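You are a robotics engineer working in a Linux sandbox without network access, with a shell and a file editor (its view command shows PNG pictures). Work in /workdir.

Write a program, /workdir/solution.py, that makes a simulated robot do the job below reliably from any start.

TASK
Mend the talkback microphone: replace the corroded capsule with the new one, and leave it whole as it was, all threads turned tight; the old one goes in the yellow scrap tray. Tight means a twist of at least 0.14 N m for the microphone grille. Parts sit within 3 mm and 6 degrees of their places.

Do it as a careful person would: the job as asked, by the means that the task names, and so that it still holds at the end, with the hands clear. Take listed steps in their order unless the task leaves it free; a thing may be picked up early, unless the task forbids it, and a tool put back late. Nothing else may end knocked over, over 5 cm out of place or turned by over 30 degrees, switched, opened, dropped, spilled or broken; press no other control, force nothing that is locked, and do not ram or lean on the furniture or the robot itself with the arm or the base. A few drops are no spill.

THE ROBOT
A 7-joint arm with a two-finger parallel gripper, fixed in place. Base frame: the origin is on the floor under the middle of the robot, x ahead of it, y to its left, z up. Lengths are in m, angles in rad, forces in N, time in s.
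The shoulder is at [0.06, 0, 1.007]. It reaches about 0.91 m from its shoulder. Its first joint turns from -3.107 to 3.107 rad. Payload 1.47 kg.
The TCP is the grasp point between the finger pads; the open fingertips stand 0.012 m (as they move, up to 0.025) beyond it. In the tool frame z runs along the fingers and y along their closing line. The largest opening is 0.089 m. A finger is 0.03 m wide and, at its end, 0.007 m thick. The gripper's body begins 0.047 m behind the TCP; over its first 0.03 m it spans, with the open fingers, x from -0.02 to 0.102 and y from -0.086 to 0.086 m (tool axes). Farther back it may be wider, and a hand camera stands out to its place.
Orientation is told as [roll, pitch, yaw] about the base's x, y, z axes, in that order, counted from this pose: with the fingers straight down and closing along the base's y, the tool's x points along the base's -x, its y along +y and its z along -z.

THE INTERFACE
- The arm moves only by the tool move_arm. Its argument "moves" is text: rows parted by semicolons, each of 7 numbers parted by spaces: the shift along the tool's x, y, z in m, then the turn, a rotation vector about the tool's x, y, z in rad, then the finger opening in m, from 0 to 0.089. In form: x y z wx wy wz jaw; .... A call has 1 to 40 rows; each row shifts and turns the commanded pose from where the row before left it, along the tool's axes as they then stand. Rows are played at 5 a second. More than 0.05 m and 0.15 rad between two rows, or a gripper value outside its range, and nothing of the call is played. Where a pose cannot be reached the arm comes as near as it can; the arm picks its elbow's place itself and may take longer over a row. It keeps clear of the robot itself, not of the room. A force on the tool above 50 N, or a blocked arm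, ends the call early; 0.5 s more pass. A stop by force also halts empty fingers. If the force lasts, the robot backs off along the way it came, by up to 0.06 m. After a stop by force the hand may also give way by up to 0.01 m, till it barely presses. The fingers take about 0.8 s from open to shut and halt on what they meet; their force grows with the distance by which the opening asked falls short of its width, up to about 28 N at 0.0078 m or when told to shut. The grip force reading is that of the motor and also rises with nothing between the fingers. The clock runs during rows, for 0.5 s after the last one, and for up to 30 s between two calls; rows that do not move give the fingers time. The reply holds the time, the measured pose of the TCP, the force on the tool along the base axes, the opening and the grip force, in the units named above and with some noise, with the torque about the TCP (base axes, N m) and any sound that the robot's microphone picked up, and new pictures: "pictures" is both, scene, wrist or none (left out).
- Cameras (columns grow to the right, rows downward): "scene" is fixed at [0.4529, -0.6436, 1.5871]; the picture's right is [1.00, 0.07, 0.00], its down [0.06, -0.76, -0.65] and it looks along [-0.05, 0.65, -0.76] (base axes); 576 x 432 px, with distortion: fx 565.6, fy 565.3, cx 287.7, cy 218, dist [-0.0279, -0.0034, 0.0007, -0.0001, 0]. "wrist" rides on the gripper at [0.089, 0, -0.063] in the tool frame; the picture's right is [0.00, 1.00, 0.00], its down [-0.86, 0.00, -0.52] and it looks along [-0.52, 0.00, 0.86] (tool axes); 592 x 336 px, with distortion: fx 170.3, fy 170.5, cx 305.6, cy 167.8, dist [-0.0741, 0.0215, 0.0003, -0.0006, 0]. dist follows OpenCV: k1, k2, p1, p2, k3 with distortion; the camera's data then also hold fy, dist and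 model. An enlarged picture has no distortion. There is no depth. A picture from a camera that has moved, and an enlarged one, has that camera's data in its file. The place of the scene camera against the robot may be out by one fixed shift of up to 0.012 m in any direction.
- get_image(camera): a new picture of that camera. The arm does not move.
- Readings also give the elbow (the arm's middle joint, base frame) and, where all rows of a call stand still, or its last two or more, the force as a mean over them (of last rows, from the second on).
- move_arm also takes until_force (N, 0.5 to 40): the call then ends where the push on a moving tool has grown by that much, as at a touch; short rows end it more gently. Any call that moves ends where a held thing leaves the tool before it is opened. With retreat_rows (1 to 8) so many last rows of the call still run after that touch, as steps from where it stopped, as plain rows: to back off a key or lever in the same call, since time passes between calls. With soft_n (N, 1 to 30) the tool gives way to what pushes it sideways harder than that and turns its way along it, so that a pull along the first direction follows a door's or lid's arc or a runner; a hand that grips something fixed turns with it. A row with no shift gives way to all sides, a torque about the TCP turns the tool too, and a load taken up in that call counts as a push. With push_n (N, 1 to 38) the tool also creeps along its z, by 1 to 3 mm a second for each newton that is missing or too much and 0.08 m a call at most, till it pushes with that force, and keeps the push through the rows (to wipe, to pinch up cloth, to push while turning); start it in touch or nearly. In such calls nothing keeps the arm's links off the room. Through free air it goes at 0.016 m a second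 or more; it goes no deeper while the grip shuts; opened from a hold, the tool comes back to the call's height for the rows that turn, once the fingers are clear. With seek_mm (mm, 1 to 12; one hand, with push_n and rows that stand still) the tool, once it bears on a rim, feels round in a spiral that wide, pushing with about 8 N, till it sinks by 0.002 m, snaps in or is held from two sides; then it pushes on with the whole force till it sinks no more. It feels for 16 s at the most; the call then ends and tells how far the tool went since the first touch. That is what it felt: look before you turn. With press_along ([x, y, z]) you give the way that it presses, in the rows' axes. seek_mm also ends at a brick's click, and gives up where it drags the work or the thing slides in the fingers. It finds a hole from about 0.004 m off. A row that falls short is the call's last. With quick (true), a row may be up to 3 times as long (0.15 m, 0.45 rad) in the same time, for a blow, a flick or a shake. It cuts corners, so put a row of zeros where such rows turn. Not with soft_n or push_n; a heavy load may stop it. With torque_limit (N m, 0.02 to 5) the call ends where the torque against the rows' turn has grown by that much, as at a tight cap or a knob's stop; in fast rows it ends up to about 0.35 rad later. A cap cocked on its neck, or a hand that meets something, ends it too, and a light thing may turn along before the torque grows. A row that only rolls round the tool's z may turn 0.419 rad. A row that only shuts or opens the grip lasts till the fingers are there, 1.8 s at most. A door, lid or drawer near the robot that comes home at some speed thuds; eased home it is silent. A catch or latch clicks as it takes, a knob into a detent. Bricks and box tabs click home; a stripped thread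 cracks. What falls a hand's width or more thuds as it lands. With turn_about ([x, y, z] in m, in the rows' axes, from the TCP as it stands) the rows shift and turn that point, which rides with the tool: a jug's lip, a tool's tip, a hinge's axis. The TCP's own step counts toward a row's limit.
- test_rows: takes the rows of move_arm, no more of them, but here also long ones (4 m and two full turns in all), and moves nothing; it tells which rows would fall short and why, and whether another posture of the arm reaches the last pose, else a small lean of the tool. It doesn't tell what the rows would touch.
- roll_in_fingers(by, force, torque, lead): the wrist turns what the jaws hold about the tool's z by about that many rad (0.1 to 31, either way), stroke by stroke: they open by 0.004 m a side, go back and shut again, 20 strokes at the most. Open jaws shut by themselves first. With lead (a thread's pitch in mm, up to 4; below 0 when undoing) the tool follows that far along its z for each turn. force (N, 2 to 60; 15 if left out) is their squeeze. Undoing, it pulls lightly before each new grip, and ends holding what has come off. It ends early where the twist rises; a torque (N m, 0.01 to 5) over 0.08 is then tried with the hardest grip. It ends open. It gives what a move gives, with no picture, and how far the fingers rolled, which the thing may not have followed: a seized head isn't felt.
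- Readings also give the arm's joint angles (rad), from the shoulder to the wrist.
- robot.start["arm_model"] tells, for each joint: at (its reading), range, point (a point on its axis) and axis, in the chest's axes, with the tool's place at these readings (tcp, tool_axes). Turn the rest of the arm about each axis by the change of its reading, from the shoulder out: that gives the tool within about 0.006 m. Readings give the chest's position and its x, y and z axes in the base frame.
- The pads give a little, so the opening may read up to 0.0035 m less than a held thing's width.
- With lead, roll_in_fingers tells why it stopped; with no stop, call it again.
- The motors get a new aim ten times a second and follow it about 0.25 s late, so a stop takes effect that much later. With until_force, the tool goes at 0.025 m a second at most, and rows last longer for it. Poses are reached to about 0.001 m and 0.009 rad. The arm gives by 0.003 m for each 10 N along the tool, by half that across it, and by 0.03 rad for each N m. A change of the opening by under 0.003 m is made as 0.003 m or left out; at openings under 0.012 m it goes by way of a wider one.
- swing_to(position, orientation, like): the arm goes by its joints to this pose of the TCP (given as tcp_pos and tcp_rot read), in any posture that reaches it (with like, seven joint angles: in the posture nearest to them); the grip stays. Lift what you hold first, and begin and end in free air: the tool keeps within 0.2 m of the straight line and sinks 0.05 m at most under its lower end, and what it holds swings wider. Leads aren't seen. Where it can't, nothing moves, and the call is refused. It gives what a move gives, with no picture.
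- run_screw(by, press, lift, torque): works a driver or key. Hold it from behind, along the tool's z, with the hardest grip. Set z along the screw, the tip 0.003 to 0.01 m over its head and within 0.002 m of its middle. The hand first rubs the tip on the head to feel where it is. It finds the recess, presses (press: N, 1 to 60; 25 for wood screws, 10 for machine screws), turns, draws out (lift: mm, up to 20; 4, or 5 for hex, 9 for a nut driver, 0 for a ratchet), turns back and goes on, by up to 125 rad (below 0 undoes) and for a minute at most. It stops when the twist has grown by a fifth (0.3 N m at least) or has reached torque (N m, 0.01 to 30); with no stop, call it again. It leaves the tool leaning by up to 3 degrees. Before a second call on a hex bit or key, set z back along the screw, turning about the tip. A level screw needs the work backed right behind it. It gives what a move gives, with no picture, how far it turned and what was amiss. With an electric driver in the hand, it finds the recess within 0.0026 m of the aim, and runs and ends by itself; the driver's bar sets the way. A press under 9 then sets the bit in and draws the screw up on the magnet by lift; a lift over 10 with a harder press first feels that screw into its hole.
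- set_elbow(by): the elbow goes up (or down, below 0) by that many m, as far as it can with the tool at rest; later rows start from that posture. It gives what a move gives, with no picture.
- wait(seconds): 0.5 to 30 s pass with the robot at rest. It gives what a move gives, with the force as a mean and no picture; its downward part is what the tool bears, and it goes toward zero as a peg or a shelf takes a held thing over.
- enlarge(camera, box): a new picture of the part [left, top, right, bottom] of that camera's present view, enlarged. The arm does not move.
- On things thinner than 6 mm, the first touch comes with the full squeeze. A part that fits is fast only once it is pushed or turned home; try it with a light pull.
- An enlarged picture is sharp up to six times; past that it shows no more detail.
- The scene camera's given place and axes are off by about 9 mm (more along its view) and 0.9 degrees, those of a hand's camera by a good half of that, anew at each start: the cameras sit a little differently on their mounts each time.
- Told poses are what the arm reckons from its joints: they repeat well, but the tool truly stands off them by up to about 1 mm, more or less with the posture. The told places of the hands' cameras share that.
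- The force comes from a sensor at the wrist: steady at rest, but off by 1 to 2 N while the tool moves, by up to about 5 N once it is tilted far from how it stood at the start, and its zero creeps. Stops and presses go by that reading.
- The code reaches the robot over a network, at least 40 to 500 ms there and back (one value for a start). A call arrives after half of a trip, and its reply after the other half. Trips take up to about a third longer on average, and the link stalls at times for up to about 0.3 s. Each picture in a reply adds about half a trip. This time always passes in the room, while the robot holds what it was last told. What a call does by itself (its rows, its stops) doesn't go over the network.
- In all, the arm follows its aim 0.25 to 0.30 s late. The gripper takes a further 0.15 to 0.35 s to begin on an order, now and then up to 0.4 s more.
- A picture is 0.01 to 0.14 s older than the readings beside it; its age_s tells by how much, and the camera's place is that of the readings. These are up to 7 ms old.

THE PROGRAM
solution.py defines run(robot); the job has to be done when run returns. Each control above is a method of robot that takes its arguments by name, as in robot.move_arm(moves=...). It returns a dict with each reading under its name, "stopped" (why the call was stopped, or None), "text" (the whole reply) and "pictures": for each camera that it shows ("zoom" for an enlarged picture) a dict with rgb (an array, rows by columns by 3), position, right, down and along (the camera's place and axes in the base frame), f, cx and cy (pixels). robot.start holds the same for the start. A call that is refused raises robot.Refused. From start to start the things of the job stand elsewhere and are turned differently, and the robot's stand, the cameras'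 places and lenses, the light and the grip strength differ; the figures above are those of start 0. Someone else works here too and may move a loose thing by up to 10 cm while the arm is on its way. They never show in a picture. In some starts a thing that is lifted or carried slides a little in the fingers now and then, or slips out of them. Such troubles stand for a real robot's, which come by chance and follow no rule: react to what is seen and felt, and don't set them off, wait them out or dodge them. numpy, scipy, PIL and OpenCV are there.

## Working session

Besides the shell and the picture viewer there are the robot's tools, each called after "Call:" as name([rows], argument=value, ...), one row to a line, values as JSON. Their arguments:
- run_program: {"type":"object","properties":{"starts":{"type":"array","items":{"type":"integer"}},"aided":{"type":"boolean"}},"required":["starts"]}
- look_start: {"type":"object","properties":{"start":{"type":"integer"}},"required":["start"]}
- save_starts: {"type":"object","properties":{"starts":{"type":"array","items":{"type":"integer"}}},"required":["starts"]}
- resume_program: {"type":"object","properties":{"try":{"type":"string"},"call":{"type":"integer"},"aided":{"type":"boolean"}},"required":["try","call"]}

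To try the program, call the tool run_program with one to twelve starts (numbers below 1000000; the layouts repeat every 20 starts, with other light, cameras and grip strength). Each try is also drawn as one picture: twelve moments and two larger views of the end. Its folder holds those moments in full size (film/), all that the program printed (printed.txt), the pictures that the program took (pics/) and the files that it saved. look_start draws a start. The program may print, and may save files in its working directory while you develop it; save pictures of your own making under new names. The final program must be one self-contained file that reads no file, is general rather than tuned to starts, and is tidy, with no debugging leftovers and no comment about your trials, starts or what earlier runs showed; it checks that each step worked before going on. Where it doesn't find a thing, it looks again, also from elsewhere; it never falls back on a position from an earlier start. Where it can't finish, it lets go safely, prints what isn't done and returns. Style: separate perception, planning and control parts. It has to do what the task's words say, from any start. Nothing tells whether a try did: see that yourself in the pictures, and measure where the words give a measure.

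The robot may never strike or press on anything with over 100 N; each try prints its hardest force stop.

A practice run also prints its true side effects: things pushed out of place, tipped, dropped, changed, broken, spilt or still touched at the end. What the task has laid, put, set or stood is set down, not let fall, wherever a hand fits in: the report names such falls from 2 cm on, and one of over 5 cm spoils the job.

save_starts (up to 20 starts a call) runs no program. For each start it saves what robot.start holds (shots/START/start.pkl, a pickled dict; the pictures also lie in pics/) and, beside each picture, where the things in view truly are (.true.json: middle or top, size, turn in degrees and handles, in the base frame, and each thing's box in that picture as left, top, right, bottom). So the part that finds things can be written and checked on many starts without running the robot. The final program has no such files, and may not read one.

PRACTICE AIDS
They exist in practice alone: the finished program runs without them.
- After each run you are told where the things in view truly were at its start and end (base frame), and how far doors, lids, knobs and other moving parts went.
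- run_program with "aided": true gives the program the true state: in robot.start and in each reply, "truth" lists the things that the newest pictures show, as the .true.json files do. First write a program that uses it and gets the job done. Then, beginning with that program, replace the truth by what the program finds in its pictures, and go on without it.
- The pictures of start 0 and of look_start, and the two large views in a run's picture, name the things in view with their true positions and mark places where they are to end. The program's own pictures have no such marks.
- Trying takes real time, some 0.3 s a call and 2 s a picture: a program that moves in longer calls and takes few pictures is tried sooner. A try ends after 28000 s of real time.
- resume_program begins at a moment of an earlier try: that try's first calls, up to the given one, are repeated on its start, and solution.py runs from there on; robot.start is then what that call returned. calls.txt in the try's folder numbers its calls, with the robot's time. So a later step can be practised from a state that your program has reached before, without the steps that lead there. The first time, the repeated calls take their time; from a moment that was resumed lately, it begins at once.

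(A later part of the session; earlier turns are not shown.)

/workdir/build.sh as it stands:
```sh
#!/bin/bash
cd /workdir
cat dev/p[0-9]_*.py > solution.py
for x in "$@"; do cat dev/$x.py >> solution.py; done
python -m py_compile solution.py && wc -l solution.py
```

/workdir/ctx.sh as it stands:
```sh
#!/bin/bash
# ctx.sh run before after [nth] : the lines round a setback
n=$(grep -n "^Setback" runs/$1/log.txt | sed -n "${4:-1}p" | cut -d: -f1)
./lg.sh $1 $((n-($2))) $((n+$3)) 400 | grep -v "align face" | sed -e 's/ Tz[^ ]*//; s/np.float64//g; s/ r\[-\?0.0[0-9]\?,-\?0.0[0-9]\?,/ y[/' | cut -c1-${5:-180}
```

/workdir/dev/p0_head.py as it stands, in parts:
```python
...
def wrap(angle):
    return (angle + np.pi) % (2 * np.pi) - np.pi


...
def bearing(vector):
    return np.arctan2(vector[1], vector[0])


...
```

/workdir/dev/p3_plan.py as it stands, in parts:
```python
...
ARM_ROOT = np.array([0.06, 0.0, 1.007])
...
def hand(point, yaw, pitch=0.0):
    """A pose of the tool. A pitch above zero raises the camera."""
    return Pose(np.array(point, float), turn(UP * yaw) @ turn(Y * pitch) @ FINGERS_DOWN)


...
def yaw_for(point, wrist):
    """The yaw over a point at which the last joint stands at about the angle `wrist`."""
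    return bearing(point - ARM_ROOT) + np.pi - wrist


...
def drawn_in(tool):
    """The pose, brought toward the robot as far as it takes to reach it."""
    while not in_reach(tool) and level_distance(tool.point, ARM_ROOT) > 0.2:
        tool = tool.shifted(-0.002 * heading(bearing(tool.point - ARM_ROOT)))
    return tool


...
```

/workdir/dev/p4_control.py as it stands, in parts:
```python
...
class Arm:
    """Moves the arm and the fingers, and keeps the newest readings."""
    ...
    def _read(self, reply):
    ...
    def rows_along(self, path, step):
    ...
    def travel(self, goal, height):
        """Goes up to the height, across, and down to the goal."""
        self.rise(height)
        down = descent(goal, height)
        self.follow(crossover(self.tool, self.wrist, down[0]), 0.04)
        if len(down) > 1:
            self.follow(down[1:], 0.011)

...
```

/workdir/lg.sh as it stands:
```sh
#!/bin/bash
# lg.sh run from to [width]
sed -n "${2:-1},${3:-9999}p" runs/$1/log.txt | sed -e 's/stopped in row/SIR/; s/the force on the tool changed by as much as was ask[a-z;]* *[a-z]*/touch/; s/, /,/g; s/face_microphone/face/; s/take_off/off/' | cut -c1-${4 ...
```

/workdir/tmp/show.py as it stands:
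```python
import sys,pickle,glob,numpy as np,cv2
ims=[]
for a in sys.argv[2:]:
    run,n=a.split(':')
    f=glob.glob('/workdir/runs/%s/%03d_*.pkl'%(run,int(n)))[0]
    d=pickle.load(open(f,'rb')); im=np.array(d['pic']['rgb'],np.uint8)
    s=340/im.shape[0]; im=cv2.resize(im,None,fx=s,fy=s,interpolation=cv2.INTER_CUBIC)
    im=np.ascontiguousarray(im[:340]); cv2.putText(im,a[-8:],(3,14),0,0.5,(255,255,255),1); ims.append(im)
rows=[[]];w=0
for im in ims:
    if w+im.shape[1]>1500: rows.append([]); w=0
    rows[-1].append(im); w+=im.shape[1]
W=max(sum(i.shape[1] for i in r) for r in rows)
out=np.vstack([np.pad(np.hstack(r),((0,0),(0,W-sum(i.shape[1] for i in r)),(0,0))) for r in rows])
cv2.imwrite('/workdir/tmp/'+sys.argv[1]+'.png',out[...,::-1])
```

```bash
cd /workdir; grep -n -B3 -m2 "is_bare park False" runs/032_start273/log.txt | cut -c1-200; sed -n '/INJECT/,$p' runs/032_start264/log.txt | grep -E "Setback|recognise|refine|plan|pick.look_at|thud" | sed -e 's/ F\[.*\] Tz[^ ]*//; s/np.float64//g; s/, /,/g' | cut -c1-170 | head -14;  sed -n '/INJECT/,$p' runs/032_start270/log.txt | grep -E "Setback|recognise|refine|plan|pick.look_at|thud|reach_round" | sed -e 's/ F\[.*\] Tz[^ ]*//; s/np.float64//g; s/, /,/g' | cut -c1-150 | head -22; grep -B3 "grille is not where" runs/032_start27[24]/log.txt | grep -E "refine|look_at" | cut -c1-170
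```

```text
256-#170 clear_hand.park.look.wide   |old [0.53, -0.202, 1.059] y-165 t33
257-    sweep take_stock scrap tray n1 0.93 [ 0.6698 -0.1566  0.8493]
258-    sweep take_stock grille n1 0.86 [ 0.3855 -0.4317  0.8494]
259:    is_bare park False
--
261-#171 t349 clear_hand.park.travel.follow p[0.3463, -0.3247, 1.0704] r[0.0, 1.0, 2.29] F[-1.3, -2.4, 1.3] Tz0.34 o0.0248 g27.9 j-1.03   |old [0.355, -0.333, 1.062] y169 t33
262-#172 clear_hand.park.look.wide  
263-    sweep take_stock new capsule n1 0.31 [ 0.4148 -0.5251  0.8493]
264:    is_bare park False
#222 t451 face_microphone.hover.travel.follow p[0.5545,-0.3416,1.071] r[0.0,0.0,-1.3] o0.0424 g0.0 j-2.33 ['heard: thud']  |gri [0.396,-0.37,0.879] y54 t147
Setback: the grille is no longer in the fingers.
    recognise inspect grille 0.02 [ 0.521  -0.3509  0.877 ] lean 1.57 yaw 0.26
    recognise inspect grille 0.52 [ 0.4093 -0.3724  0.8784] lean 3.14 yaw 0.00
    plan ('grille',array([ 0.4101,-0.3739, 0.8763]),array([ 2.02,-0.35]),'gap 0.040')
#248 fetch.pick.look_at.close_up [259,103,353,210] 
    refine pick 0.10 [ 0.41   -0.3728  0.8784]
Setback: the grille is not where it was.
    recognise inspect grille 0.48 [ 0.408  -0.3691  0.8784] lean 3.14 yaw 0.00
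    plan ('grille',array([ 0.4087,-0.3706, 0.8763]),array([ 2.03,-0.35]),'gap 0.040')
#265 fetch.pick.look_at.close_up [259,103,353,210] 
    refine pick 0.11 [ 0.4056 -0.3692  0.8784]
Setback: the grille is not where it was.
    recognise inspect grille 0.49 [ 0.4095 -0.3691  0.8784] lean 3.14 yaw 0.00
#221 t411 face_microphone.hover.travel.follow p[0.5324,-0.3515,1.0701] r[0.0,-0.0,-1.33] o0.0428 g0.0 j-2.38 ['heard: thud']  |gri [0.584,-0.421,0.877
Setback: the grille is no longer in the fingers.
    recognise inspect grille 0.00 [ 0.4983 -0.349   0.8768] lean 1.57 yaw 2.36
    recognise inspect grille 0.57 [ 0.586  -0.419   0.8782] lean 0.00 yaw 0.00
    plan ('grille',array([ 0.586 ,-0.419 , 0.8732]),array([2.17,0.  ]),'gap 0.000')
#246 fetch.pick.look_at.close_up [263,115,354,217] 
    refine pick 0.27 [ 0.5871 -0.4183  0.8782]
Setback: the grille is not where it was.
    recognise inspect grille 0.67 [ 0.584  -0.4198  0.8768] lean 1.57 yaw 3.12
    plan ('grille',array([ 0.5824,-0.4197, 0.8761]),array([-0.02,-0.35]),'gap 0.000')
#263 fetch.pick.look_at.close_up [260,88,360,205] 
    refine pick 0.48 [ 0.585  -0.42    0.8768]
#264 t486 fetch.pick.reach_round.lower p[0.584,-0.4211,0.9228] r[0.0,-0.35,-0.02] o0.0663 g0.1 j2.12 ['stopped in row 10: the force on the tool change
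#265 t487 fetch.pick.reach_round.lower p[0.5839,-0.4212,0.9227] r[0.0,-0.35,-0.02] o0.0663 g0.1 j2.12 ['stopped in row 3: the force on the tool change
#266 t488 fetch.pick.reach_round.nudge p[0.5828,-0.4206,0.9261] r[-0.0,-0.35,-0.02] o0.0663 g0.0 j2.12  
Setback: the hand touched something near the grille.
    recognise inspect grille 0.65 [ 0.5836 -0.4199  0.8768] lean 1.57 yaw 3.12
    plan ('grille',array([ 0.5819,-0.4198, 0.8761]),array([-0.02,-0.35]),'gap 0.000')
#283 fetch.pick.look_at.close_up [258,87,359,205] 
    refine pick 0.50 [ 0.5848 -0.42    0.8768]
#284 t516 fetch.pick.reach_round.lower p[0.5836,-0.4213,0.9228] r[0.0,-0.35,-0.02] o0.0667 g0.1 j2.12 ['stopped in row 10: the force on the tool chang
#285 t518 fetch.pick.reach_round.lower p[0.5839,-0.4214,0.9223] r[0.0,-0.35,-0.02] o0.0667 g0.1 j2.12 ['stopped in row 3: the force on the tool change
runs/032_start272/log.txt-#302 fetch.pick.look_at.close_up [262, 122, 351, 222] 
runs/032_start272/log.txt-    refine pick 0.30 [-0.0027 -0.5028  0.8775]
runs/032_start272/log.txt-#318 fetch.pick.look_at.close_up [262, 121, 352, 221] 
runs/032_start272/log.txt-    refine pick 0.31 [-0.0052 -0.5036  0.8775]
runs/032_start274/log.txt-#259 fetch.pick.look_at.close_up [256, 120, 343, 217] 
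runs/032_start274/log.txt-    refine pick 0.01 [ 0.5398 -0.3337  0.8782]
```

```bash
cd /workdir; python3 tmp/show.py a 032_start273:170 032_start264:248 032_start270:263 032_start272:302 032_start270:246 032_start272:318
```

```text
(no output)
```

View /workdir/tmp/a.png

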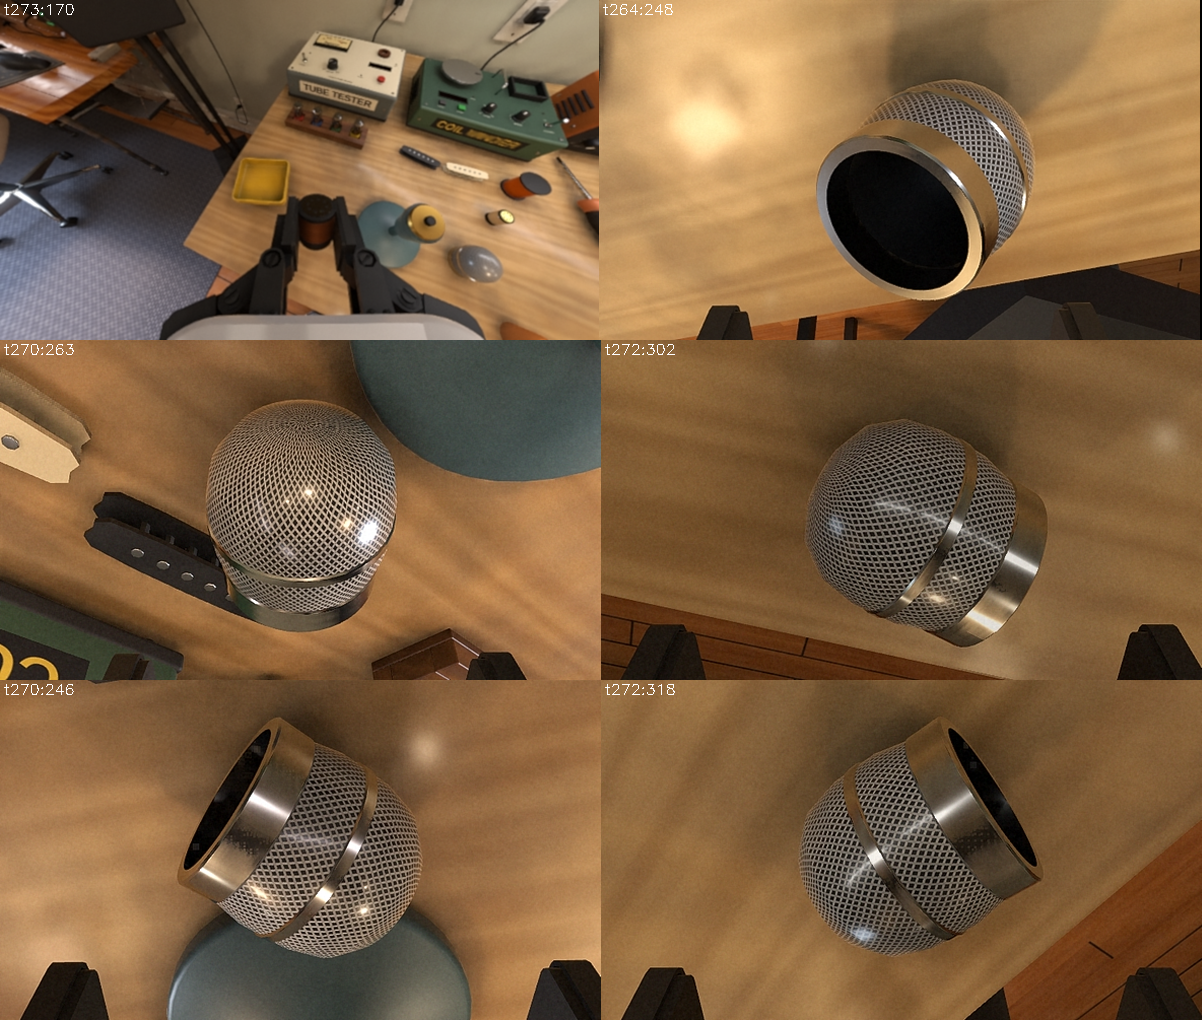

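```bash
cd /workdir; ./ctx.sh 032_start274 16 12 2 200 | grep -v -E "sweep|close_up"; echo; ./ctx.sh 032_start274 14 1 3 200 | grep -v -E "sweep|close_up"; echo;  ./ctx.sh 031_start266 10 1 2 200 | grep -v -E "sweep|close_up"
```

```text
    recognise inspect liner 0.97 [ 0.3778 -0.2525  0.8688] lean 0.00 yaw 0.00
#188 fetch.pick.look.wide  
    plan ('liner',array([ 0.3778,-0.2525, 0.8759]),array([2.47,0.  ]),'gap 0.115')
#189 t338 fetch.pick.travel.follow p[0.3783,-0.2516,1.069] y[2.46] F[0.0,-0.1,0.4] o0.0605 g0.0 j-0.56  
#190 t342 fetch.pick.travel.follow p[0.3779,-0.2528,0.934] y[2.47] F[-0.1,-0.2,0.8] o0.0605 g0.1 j-0.63  
    refine pick 0.70 [ 0.3776 -0.2521  0.8688]
#192 t345 fetch.pick.reach_round.lower p[0.3783,-0.2521,0.8757] y[2.47] F[-0.3,-0.1,0.9] o0.0605 g0.1 j-0.67  
#193 t347 fetch.pick.close_on.set_jaw p[0.3782,-0.2521,0.8757] y[2.47] F[-0.3,0.2,0.8] o0.0349 g1.1 j-0.67   |foam [0.379,-0.252,0.869] y-155 t0
#194 t349 mount.fetch.pick.close_on p[0.3782,-0.2521,0.8757] y[2.47] F[-0.3,0.1,1.0] o0.0349 g1.1 j-0.67  
#195 t350 fetch.pick.grip_across.set_jaw p[0.3782,-0.252,0.8757] y[2.47] F[-0.3,0.2,0.7] o0.0490 g0.1 j-0.67  
#196 t352 fetch.pick.grip_across.roll p[0.3778,-0.2526,0.8759] y[0.89] F[-0.2,0.0,0.6] o0.0490 g0.0 j0.77  
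#197 t353 pick.grip_across.close_on.set_jaw p[0.378,-0.2523,0.876] y[0.9] F[-0.1,0.0,0.6] o0.0353 g0.9 j0.76   |foam [0.378,-0.252,0.869] y-155 t0
#198 t356 fetch.pick.grip_across.close_on p[0.378,-0.2524,0.8761] y[0.9] F[-0.1,0.1,0.8] o0.0335 g13.9 j0.76  
#199 t357 pick.hold.rise.follow p[0.3783,-0.2524,0.9203] y[0.9] F[0.1,-0.2,0.1] o0.0382 g2.4 j0.80 ['SIR 3: the held thing left the tool; the commanded pose is ']  |foam [0.378,-0.251,0.869] y-154 t0
Setback: the arm was stopped (SIR 3: the held thing left the tool; the commanded pose is now the measured one).
    plan ('liner',array([ 0.4554,-0.2489, 0.8761]),array([ 2.58,-0.  ]),'gap 0.044')
#200 t359 park.travel.rise.follow p[0.3773,-0.2523,1.0698] y[0.9] F[-0.3,0.0,0.4] o0.0338 g0.1 j0.87  
#201 t362 clear_hand.park.travel.follow p[0.4564,-0.2492,1.0696] y[2.58] F[-0.1,0.1,0.4] o0.0338 g0.1 j-0.40  
#202 clear_hand.park.look.wide  
    is_bare park True
#203 t366 clear_hand.park.follow p[0.4542,-0.2493,0.916] y[2.58] F[0.0,-0.3,0.3] o0.0338 g0.1 j-0.49  
#204 t368 set_down.check_hold.is_gripping.nudge p[0.4545,-0.2492,0.9164] y[2.58] F[0.0,-0.2,0.4] o0.0338 g0.0 j-0.49  
#205 t369 set_down.check_hold.is_gripping.nudge p[0.4545,-0.2492,0.9164] y[2.58] F[0.0,-0.2,0.4] o0.0338 g0.1 j-0.49  
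#206 t370 set_down.check_hold.is_gripping.nudge p[0.4545,-0.2492,0.9164] y[2.58] F[0.0,-0.2,0.4] o0.0338 g0.0 j-0.49  
Setback: the liner is no longer in the fingers.
#207 t372 clear_hand.is_gripping.nudge p[0.4545,-0.2492,0.9164] y[2.58] F[0.0,-0.2,0.4] o0.0338 g0.1 j-0.49  

#197 t353 pick.grip_across.close_on.set_jaw p[0.378,-0.2523,0.876] y[0.9] F[-0.1,0.0,0.6] o0.0353 g0.9 j0.76   |foam [0.378,-0.252,0.869] y-155 t0
#198 t356 fetch.pick.grip_across.close_on p[0.378,-0.2524,0.8761] y[0.9] F[-0.1,0.1,0.8] o0.0335 g13.9 j0.76  
#199 t357 pick.hold.rise.follow p[0.3783,-0.2524,0.9203] y[0.9] F[0.1,-0.2,0.1] o0.0382 g2.4 j0.80 ['SIR 3: the held thing left the tool; the commanded pose is ']  |foam [0.378,-0.251,0.869] y-154 t0
Setback: the arm was stopped (SIR 3: the held thing left the tool; the commanded pose is now the measured one).
    plan ('liner',array([ 0.4554,-0.2489, 0.8761]),array([ 2.58,-0.  ]),'gap 0.044')
#200 t359 park.travel.rise.follow p[0.3773,-0.2523,1.0698] y[0.9] F[-0.3,0.0,0.4] o0.0338 g0.1 j0.87  
#201 t362 clear_hand.park.travel.follow p[0.4564,-0.2492,1.0696] y[2.58] F[-0.1,0.1,0.4] o0.0338 g0.1 j-0.40  
#202 clear_hand.park.look.wide  
    is_bare park True
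#203 t366 clear_hand.park.follow p[0.4542,-0.2493,0.916] y[2.58] F[0.0,-0.3,0.3] o0.0338 g0.1 j-0.49  
#204 t368 set_down.check_hold.is_gripping.nudge p[0.4545,-0.2492,0.9164] y[2.58] F[0.0,-0.2,0.4] o0.0338 g0.0 j-0.49  
#205 t369 set_down.check_hold.is_gripping.nudge p[0.4545,-0.2492,0.9164] y[2.58] F[0.0,-0.2,0.4] o0.0338 g0.1 j-0.49  
#206 t370 set_down.check_hold.is_gripping.nudge p[0.4545,-0.2492,0.9164] y[2.58] F[0.0,-0.2,0.4] o0.0338 g0.0 j-0.49  
Setback: the liner is no longer in the fingers.
#207 t372 clear_hand.is_gripping.nudge p[0.4545,-0.2492,0.9164] y[2.58] F[0.0,-0.2,0.4] o0.0338 g0.1 j-0.49  

#227 t431 face.hover.travel.follow p[0.4536,-0.214,1.0695] y[2.64] F[-0.1,0.4,-0.2] o0.0343 g0.1 j0.03 ['heard: thud']  |foam [0.418,-0.406,0.869] y179 t90
#229 t433 check_grip.check_hold.is_gripping.nudge p[0.4536,-0.214,1.0695] y[2.64] F[-0.1,0.4,-0.2] o0.0343 g0.1 j0.03  
#230 t435 check_grip.check_hold.is_gripping.nudge p[0.4536,-0.214,1.0695] y[2.64] F[-0.0,0.4,-0.2] o0.0343 g0.0 j0.03  
#231 t436 check_grip.check_hold.is_gripping.nudge p[0.4536,-0.214,1.0695] y[2.64] F[-0.1,0.4,-0.2] o0.0343 g0.0 j0.03  
Setback: the liner is no longer in the fingers.
#232 t438 clear_hand.is_gripping.nudge p[0.4536,-0.214,1.0695] y[2.64] F[-0.1,0.4,-0.2] o0.0343 g0.0 j0.03  
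```

```bash
cd /workdir; cat > dev/exp3.py <<'EOF'


def run(robot):
    arm = Arm(robot); arm.jaw = 0.0346
    def show(tag, o):
        print(tag, o['tcp_pos'], np.round(o['tcp_rot'],2), 'J', np.round(o['joint angles'],2), 'elbow', o['elbow'], [l for l in o['text'].split('\n') if not l.startswith(('time_s','tcp_','wrist_','mean force','opening','grasp_','joint','elbow','chest','truth'))])
    show('start', robot.start)
    goal = hand((0.4273,-0.4287,1.0707), 2.58)
    rows = arm.rows_along([goal], 0.04)
    moves = "; ".join(" ".join(f"{value:.6f}" for value in (*row, arm.jaw)) for row in rows)
    try: print(robot.test_rows(moves=moves)['text'])
    except Exception as e: print('test', e)
    o = robot.move_arm(moves=moves); arm._read(o); show('go', o)
    o = robot.set_elbow(by=-0.08); arm._read(o); show('elbow down', o)
    rows = arm.rows_along([goal], 0.04)
    moves = "; ".join(" ".join(f"{value:.6f}" for value in (*row, arm.jaw)) for row in rows)
    o = robot.move_arm(moves=moves); arm._read(o); show('go', o)
    o = robot.set_elbow(by=0.3); arm._read(o); show('elbow up', o)
EOF
./build.sh exp3
```

```text
1605 solution.py
```

Call:
resume_program(try="032_start267", call=78)

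```text
start 267: the program ran to its end; ended at 161 s after 5 calls; force stops 0; side effects: mic foam is still touched; picture: runs/033_start267/film.png
truly, at the start (base frame, m): talkback microphone middle [0.551, -0.23, 0.916], turned -122.0 degrees; new capsule middle [0.513, -0.387, 0.865], turned 68.0 degrees; microphone grille middle [0.551, -0.23, 0.996], turned -122.0 degrees; yellow scrap tray top [0.686, -0.134, 0.854], turned -135.0 degrees; yellow scrap tray middle [0.686, -0.134, 0.862], turned -135.0 degrees
truly, at the end (base frame, m): talkback microphone middle [0.551, -0.23, 0.916], turned -122.0 degrees; foam liner middle [0.439, -0.411, 1.065], turned -129.0 degrees; new capsule middle [0.513, -0.387, 0.865], turned 68.0 degrees; microphone grille middle [0.175, -0.724, 0.877], turned -44.0 degrees; corroded capsule middle [0.551, -0.23, 0.99], turned -122.0 degrees; yellow scrap tray top [0.686, -0.134, 0.854], turned -135.0 degrees; copper wire spool middle [0.513, -0.562, 0.87], turned -45.0 degrees; pickup bobbin middle [0.587, -0.488, 0.858], turned 49.0 degrees; pickup bobbin middle [0.658, -0.417, 0.858], turned 35.0 degrees; pickup winder power switch middle [0.592, -0.651, 0.934], turned to -0.0 degrees (shut 0.0, open 50.0); pickup winder speed knob middle [0.633, -0.618, 0.929], turned to 0.0 degrees (shut 0.0, open 270.0); cross screwdriver middle [0.446, -0.657, 0.865], turned -35.0 degrees; pickup winder turns knob middle [0.676, -0.576, 0.929], turned to 0.0 degrees (shut 0.0, open 270.0); pickup winder start button middle [0.702, -0.525, 0.924], slid to -0.0 (shut 0.0, open 0.003); pickup winder reset button middle [0.731, -0.497, 0.924], slid to -0.0 (shut 0.0, open 0.003); pliers middle [0.388, -0.717,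 0.858], turned -41.0 degrees
truly, parts that move: pickup winder reset button slides from 0 (shut) to 3 (open) mm: -0 at the start, -0 to -0 on the way, -0 at the end; tube tester test button slides from 0 (shut) to 3 (open) mm: -0 at the start, -0 to -0 on the way, -0 at the end; pickup winder start button slides from 0 (shut) to 3 (open) mm: -0 at the start, -0 to -0 on the way, -0 at the end; pickup winder turns knob turns from 0 (shut) to 270 (open) degrees: 0 at the start, 0 to 0 on the way, 0 at the end; pickup winder speed knob turns from 0 (shut) to 270 (open) degrees: 0 at the start, 0 to 0 on the way, 0 at the end; pickup winder power switch turns from 0 (shut) to 50 (open) degrees: -0 at the start, -0 to -0 on the way, -0 at the end
start [0.5512, -0.2294, 1.0704] [-0.   -0.    2.71] J [-2.6  -0.62  1.71  1.43  0.62  1.61 -0.39] elbow [0.2379, 0.046, 1.241] []
would fall short: row 6 (row 6: joint 1 at its end (1 is at the shoulder); short by 0.022 m and 0.017 rad; another posture of the arm reaches the last pose)
go [0.4398, -0.4105, 1.0713] [0.   0.   2.59] J [-3.06 -0.8   1.59  1.32  0.81  1.73 -0.74] elbow [0.2749, -0.0349, 1.21] ['out of reach, approached as far as the arm can: row 6 (row 6: joint 1 at its end (1 is at the shoulder); short by 0.022 m and 0.017 rad)']
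elbow down [0.44, -0.4101, 1.0714] [0.  0.  2.6] J [-3.06 -0.8   1.59  1.32  0.81  1.73 -0.74] elbow [0.2749, -0.0349, 1.21] ['out of reach, approached as far as the arm can: row 1']
go [0.439, -0.4112, 1.0717] [0.  0.  2.6] J [-3.06 -0.78  1.61  1.32  0.79  1.72 -0.74] elbow [0.2712, -0.036, 1.213] ['out of reach, approached as far as the arm can: row 1 (row 1: joint 1 at its end (1 is at the shoulder); short by 0.021 m and 0.017 rad)']
elbow up [0.4392, -0.4111, 1.0715] [0.  0.  2.6] J [-3.06 -0.78  1.61  1.32  0.79  1.72 -0.74] elbow [0.2721, -0.0359, 1.213] ['out of reach, approached as far as the arm can: row 1']
```

```bash
cd /workdir; cat > dev/exp3.py <<'EOF'


def run(robot):
    arm = Arm(robot)
    last = {}
    read = arm._read
    def spy(o): last.update(o); read(o)
    arm._read = spy
    def show(tag, o):
        print(tag, np.round(o['tcp_pos'],2), 'yaw %.1f'%o['tcp_rot'][2], 'J', np.round(o['joint angles'],1), 'el', np.round(o['elbow'],2), 't%.0f'%o['time_s'], [l[:90] for l in o['text'].split('\n') if not l.startswith(('time_s','tcp_','wrist_','mean force','opening','grasp_','joint','elbow','chest','truth'))] or '')
    s = robot.start
    show('start', s)
    p = arm.tool.point
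    yaw = yaw_for(p, 1.6)
    o = robot.swing_to(position=list(p), orientation=[0, 0, wrap(yaw)], like=[bearing(p - ARM_ROOT), -0.5, 0, 1.2, 0, 1.7, 1.6]); spy(o); show('swing', o)
    for (x, y, w) in [(0.55,-0.23,1.6),(0.55,-0.23,-2.4),(0.427,-0.43,0),(0.3,-0.2,2),(0.68,-0.05,-2),(0.68,-0.05,2.4),(0.35,-0.54,0),(0.1,-0.5,-2),(0.62,-0.3,2),(0.33,-0.1,0),(0.55,-0.33,-2.6),(0.55,-0.33,2.6)]:
        try: arm.travel(drawn_in(hand((x,y,1.07), yaw_for(np.array((x,y,1.07)), w))), 1.07)
        except Setback as e: print(e)
        show('go', last)
EOF
./build.sh exp3
```

```text
1606 solution.py
```

Call:
run_program(starts=[267], aided=true)

```text
start 267: the program ran to its end; ended at 67 s after 14 calls; force stops 0; side effects: none; picture: runs/034_start267/film.png
truly, at the start (base frame, m): talkback microphone middle [0.551, -0.23, 0.916], turned -122.0 degrees; new capsule middle [0.513, -0.387, 0.865], turned 68.0 degrees; microphone grille middle [0.551, -0.23, 0.996], turned -122.0 degrees; yellow scrap tray top [0.686, -0.134, 0.854], turned -135.0 degrees; yellow scrap tray middle [0.686, -0.134, 0.862], turned -135.0 degrees
truly, at the end (base frame, m): talkback microphone middle [0.551, -0.23, 0.916], turned -122.0 degrees; new capsule middle [0.513, -0.387, 0.865], turned 68.0 degrees; microphone grille middle [0.551, -0.23, 0.996], turned -122.0 degrees; yellow scrap tray top [0.686, -0.134, 0.854], turned -135.0 degrees; pickup bobbin middle [0.658, -0.417, 0.858], turned 35.0 degrees; pickup bobbin middle [0.587, -0.488, 0.858], turned 49.0 degrees; vacuum tube middle [0.765, -0.31, 0.884], turned -135.0 degrees; pickup winder reset button middle [0.731, -0.497, 0.924], slid to -0.0 (shut 0.0, open 0.003); pickup winder start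 button middle [0.702, -0.525, 0.924], slid to -0.0 (shut 0.0, open 0.003); copper wire spool middle [0.513, -0.562, 0.87], turned -45.0 degrees; pickup winder turns knob middle [0.676, -0.576, 0.929], turned to 0.0 degrees (shut 0.0, open 270.0); vacuum tube middle [0.797, -0.278, 0.884], turned -135.0 degrees; yellow scrap tray middle [0.686, -0.134, 0.862], turned -135.0 degrees; tube tester test button middle [0.835, -0.403, 0.934], slid to -0.0 (shut 0.0, open 0.003); pickup winder speed knob middle [0.633, -0.618, 0.929], turned to 0.0 degrees (shut 0.0, open 270.0); tube holder block middle [0.813, -0.261, 0.86], turned -45.0 degrees
truly, parts that move: pickup winder reset button slides from 0 (shut) to 3 (open) mm: -0 at the start, -0 to -0 on the way, -0 at the end; tube tester test button slides from 0 (shut) to 3 (open) mm: -0 at the start, -0 to -0 on the way, -0 at the end; pickup winder start button slides from 0 (shut) to 3 (open) mm: -0 at the start, -0 to -0 on the way, -0 at the end; pickup winder power switch turns from 0 (shut) to 50 (open) degrees: -0 at the start, -0 to -0 on the way, -0 at the end; pickup winder speed knob turns from 0 (shut) to 270 (open) degrees: 0 at the start, 0 to 0 on the way, 0 at the end; pickup winder turns knob turns from 0 (shut) to 270 (open) degrees: 0 at the start, 0 to 0 on the way, 0 at the end; soldering station heat knob turns from 0 (shut) to 270 (open) degrees: 0 at the start, 0 to 0 on the way, 0 at the end; tube tester power switch turns from 0 (shut) to 50 (open) degrees: -0 at the start, -0 to -0 on the way, -0 at the end
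start [ 0.38 -0.16  1.16] yaw 0.0 J [-1.8 -0.7  0.8  1.8  0.5  1.8  2.2] el [0.13 0.14 1.26] t0 
swing [ 0.38 -0.16  1.16] yaw 1.1 J [-0.8 -0.4  0.2  1.8  0.1  1.7  1.5] el [0.03 0.05 1.3 ] t2 
go [ 0.55 -0.23  1.07] yaw 1.1 J [-0.7  0.2  0.3  1.5 -0.1  1.4  1.6] el [ 0.16 -0.06  1.28] t4 
go [ 0.55 -0.23  1.07] yaw -1.2 J [-1.   0.3  0.7  1.5 -0.2  1.5 -2.3] el [ 0.15 -0.09  1.28] t11 
go [ 0.43 -0.43  1.07] yaw 2.3 J [-1.1  0.3  0.3  1.3 -0.1  1.5  0.1] el [ 0.14 -0.12  1.27] t16 
go [ 0.3  -0.2   1.07] yaw 0.5 J [-1.2 -0.6  0.3  2.3  0.2  1.5  1.8] el [0.02 0.12 1.28] t20 
go [ 0.68 -0.05  1.07] yaw -1.2 J [-0.4  0.7  0.6  0.9 -0.4  1.7 -1.8] el [ 0.27 -0.05  1.21] t28 
go [ 0.68 -0.05  1.07] yaw 0.7 J [-0.1  0.6 -0.1  0.9  0.   1.6  2.4] el [ 0.27 -0.01  1.22] t35 
go [ 0.35 -0.54  1.07] yaw 2.1 J [-0.9  0.5 -0.2  1.   0.1  1.6 -0.1] el [ 0.17 -0.16  1.23] t41 
go [ 0.1  -0.5   1.07] yaw -2.6 J [-1.2  0.1 -0.3  1.7  0.   1.4 -2. ] el [ 0.07 -0.07  1.3 ] t44 
go [ 0.62 -0.3   1.07] yaw 0.6 J [-0.5  0.7  0.   0.7 -0.   1.7  2. ] el [ 0.26 -0.11  1.19] t49 
go [ 0.33 -0.1   1.07] yaw 2.8 J [-0.4 -0.7  0.   2.3  0.   1.5 -0. ] el [-0.06  0.06  1.27] t53 
go [ 0.55 -0.33  1.07] yaw -1.1 J [-0.4  0.4 -0.2  1.2  0.1  1.6 -2.7] el [ 0.21 -0.08  1.25] t58 
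go [ 0.55 -0.33  1.07] yaw -0.1 J [ 0.   0.6 -1.   1.2  0.5  1.6  2.3] el [ 0.25 -0.04  1.23] t67
```

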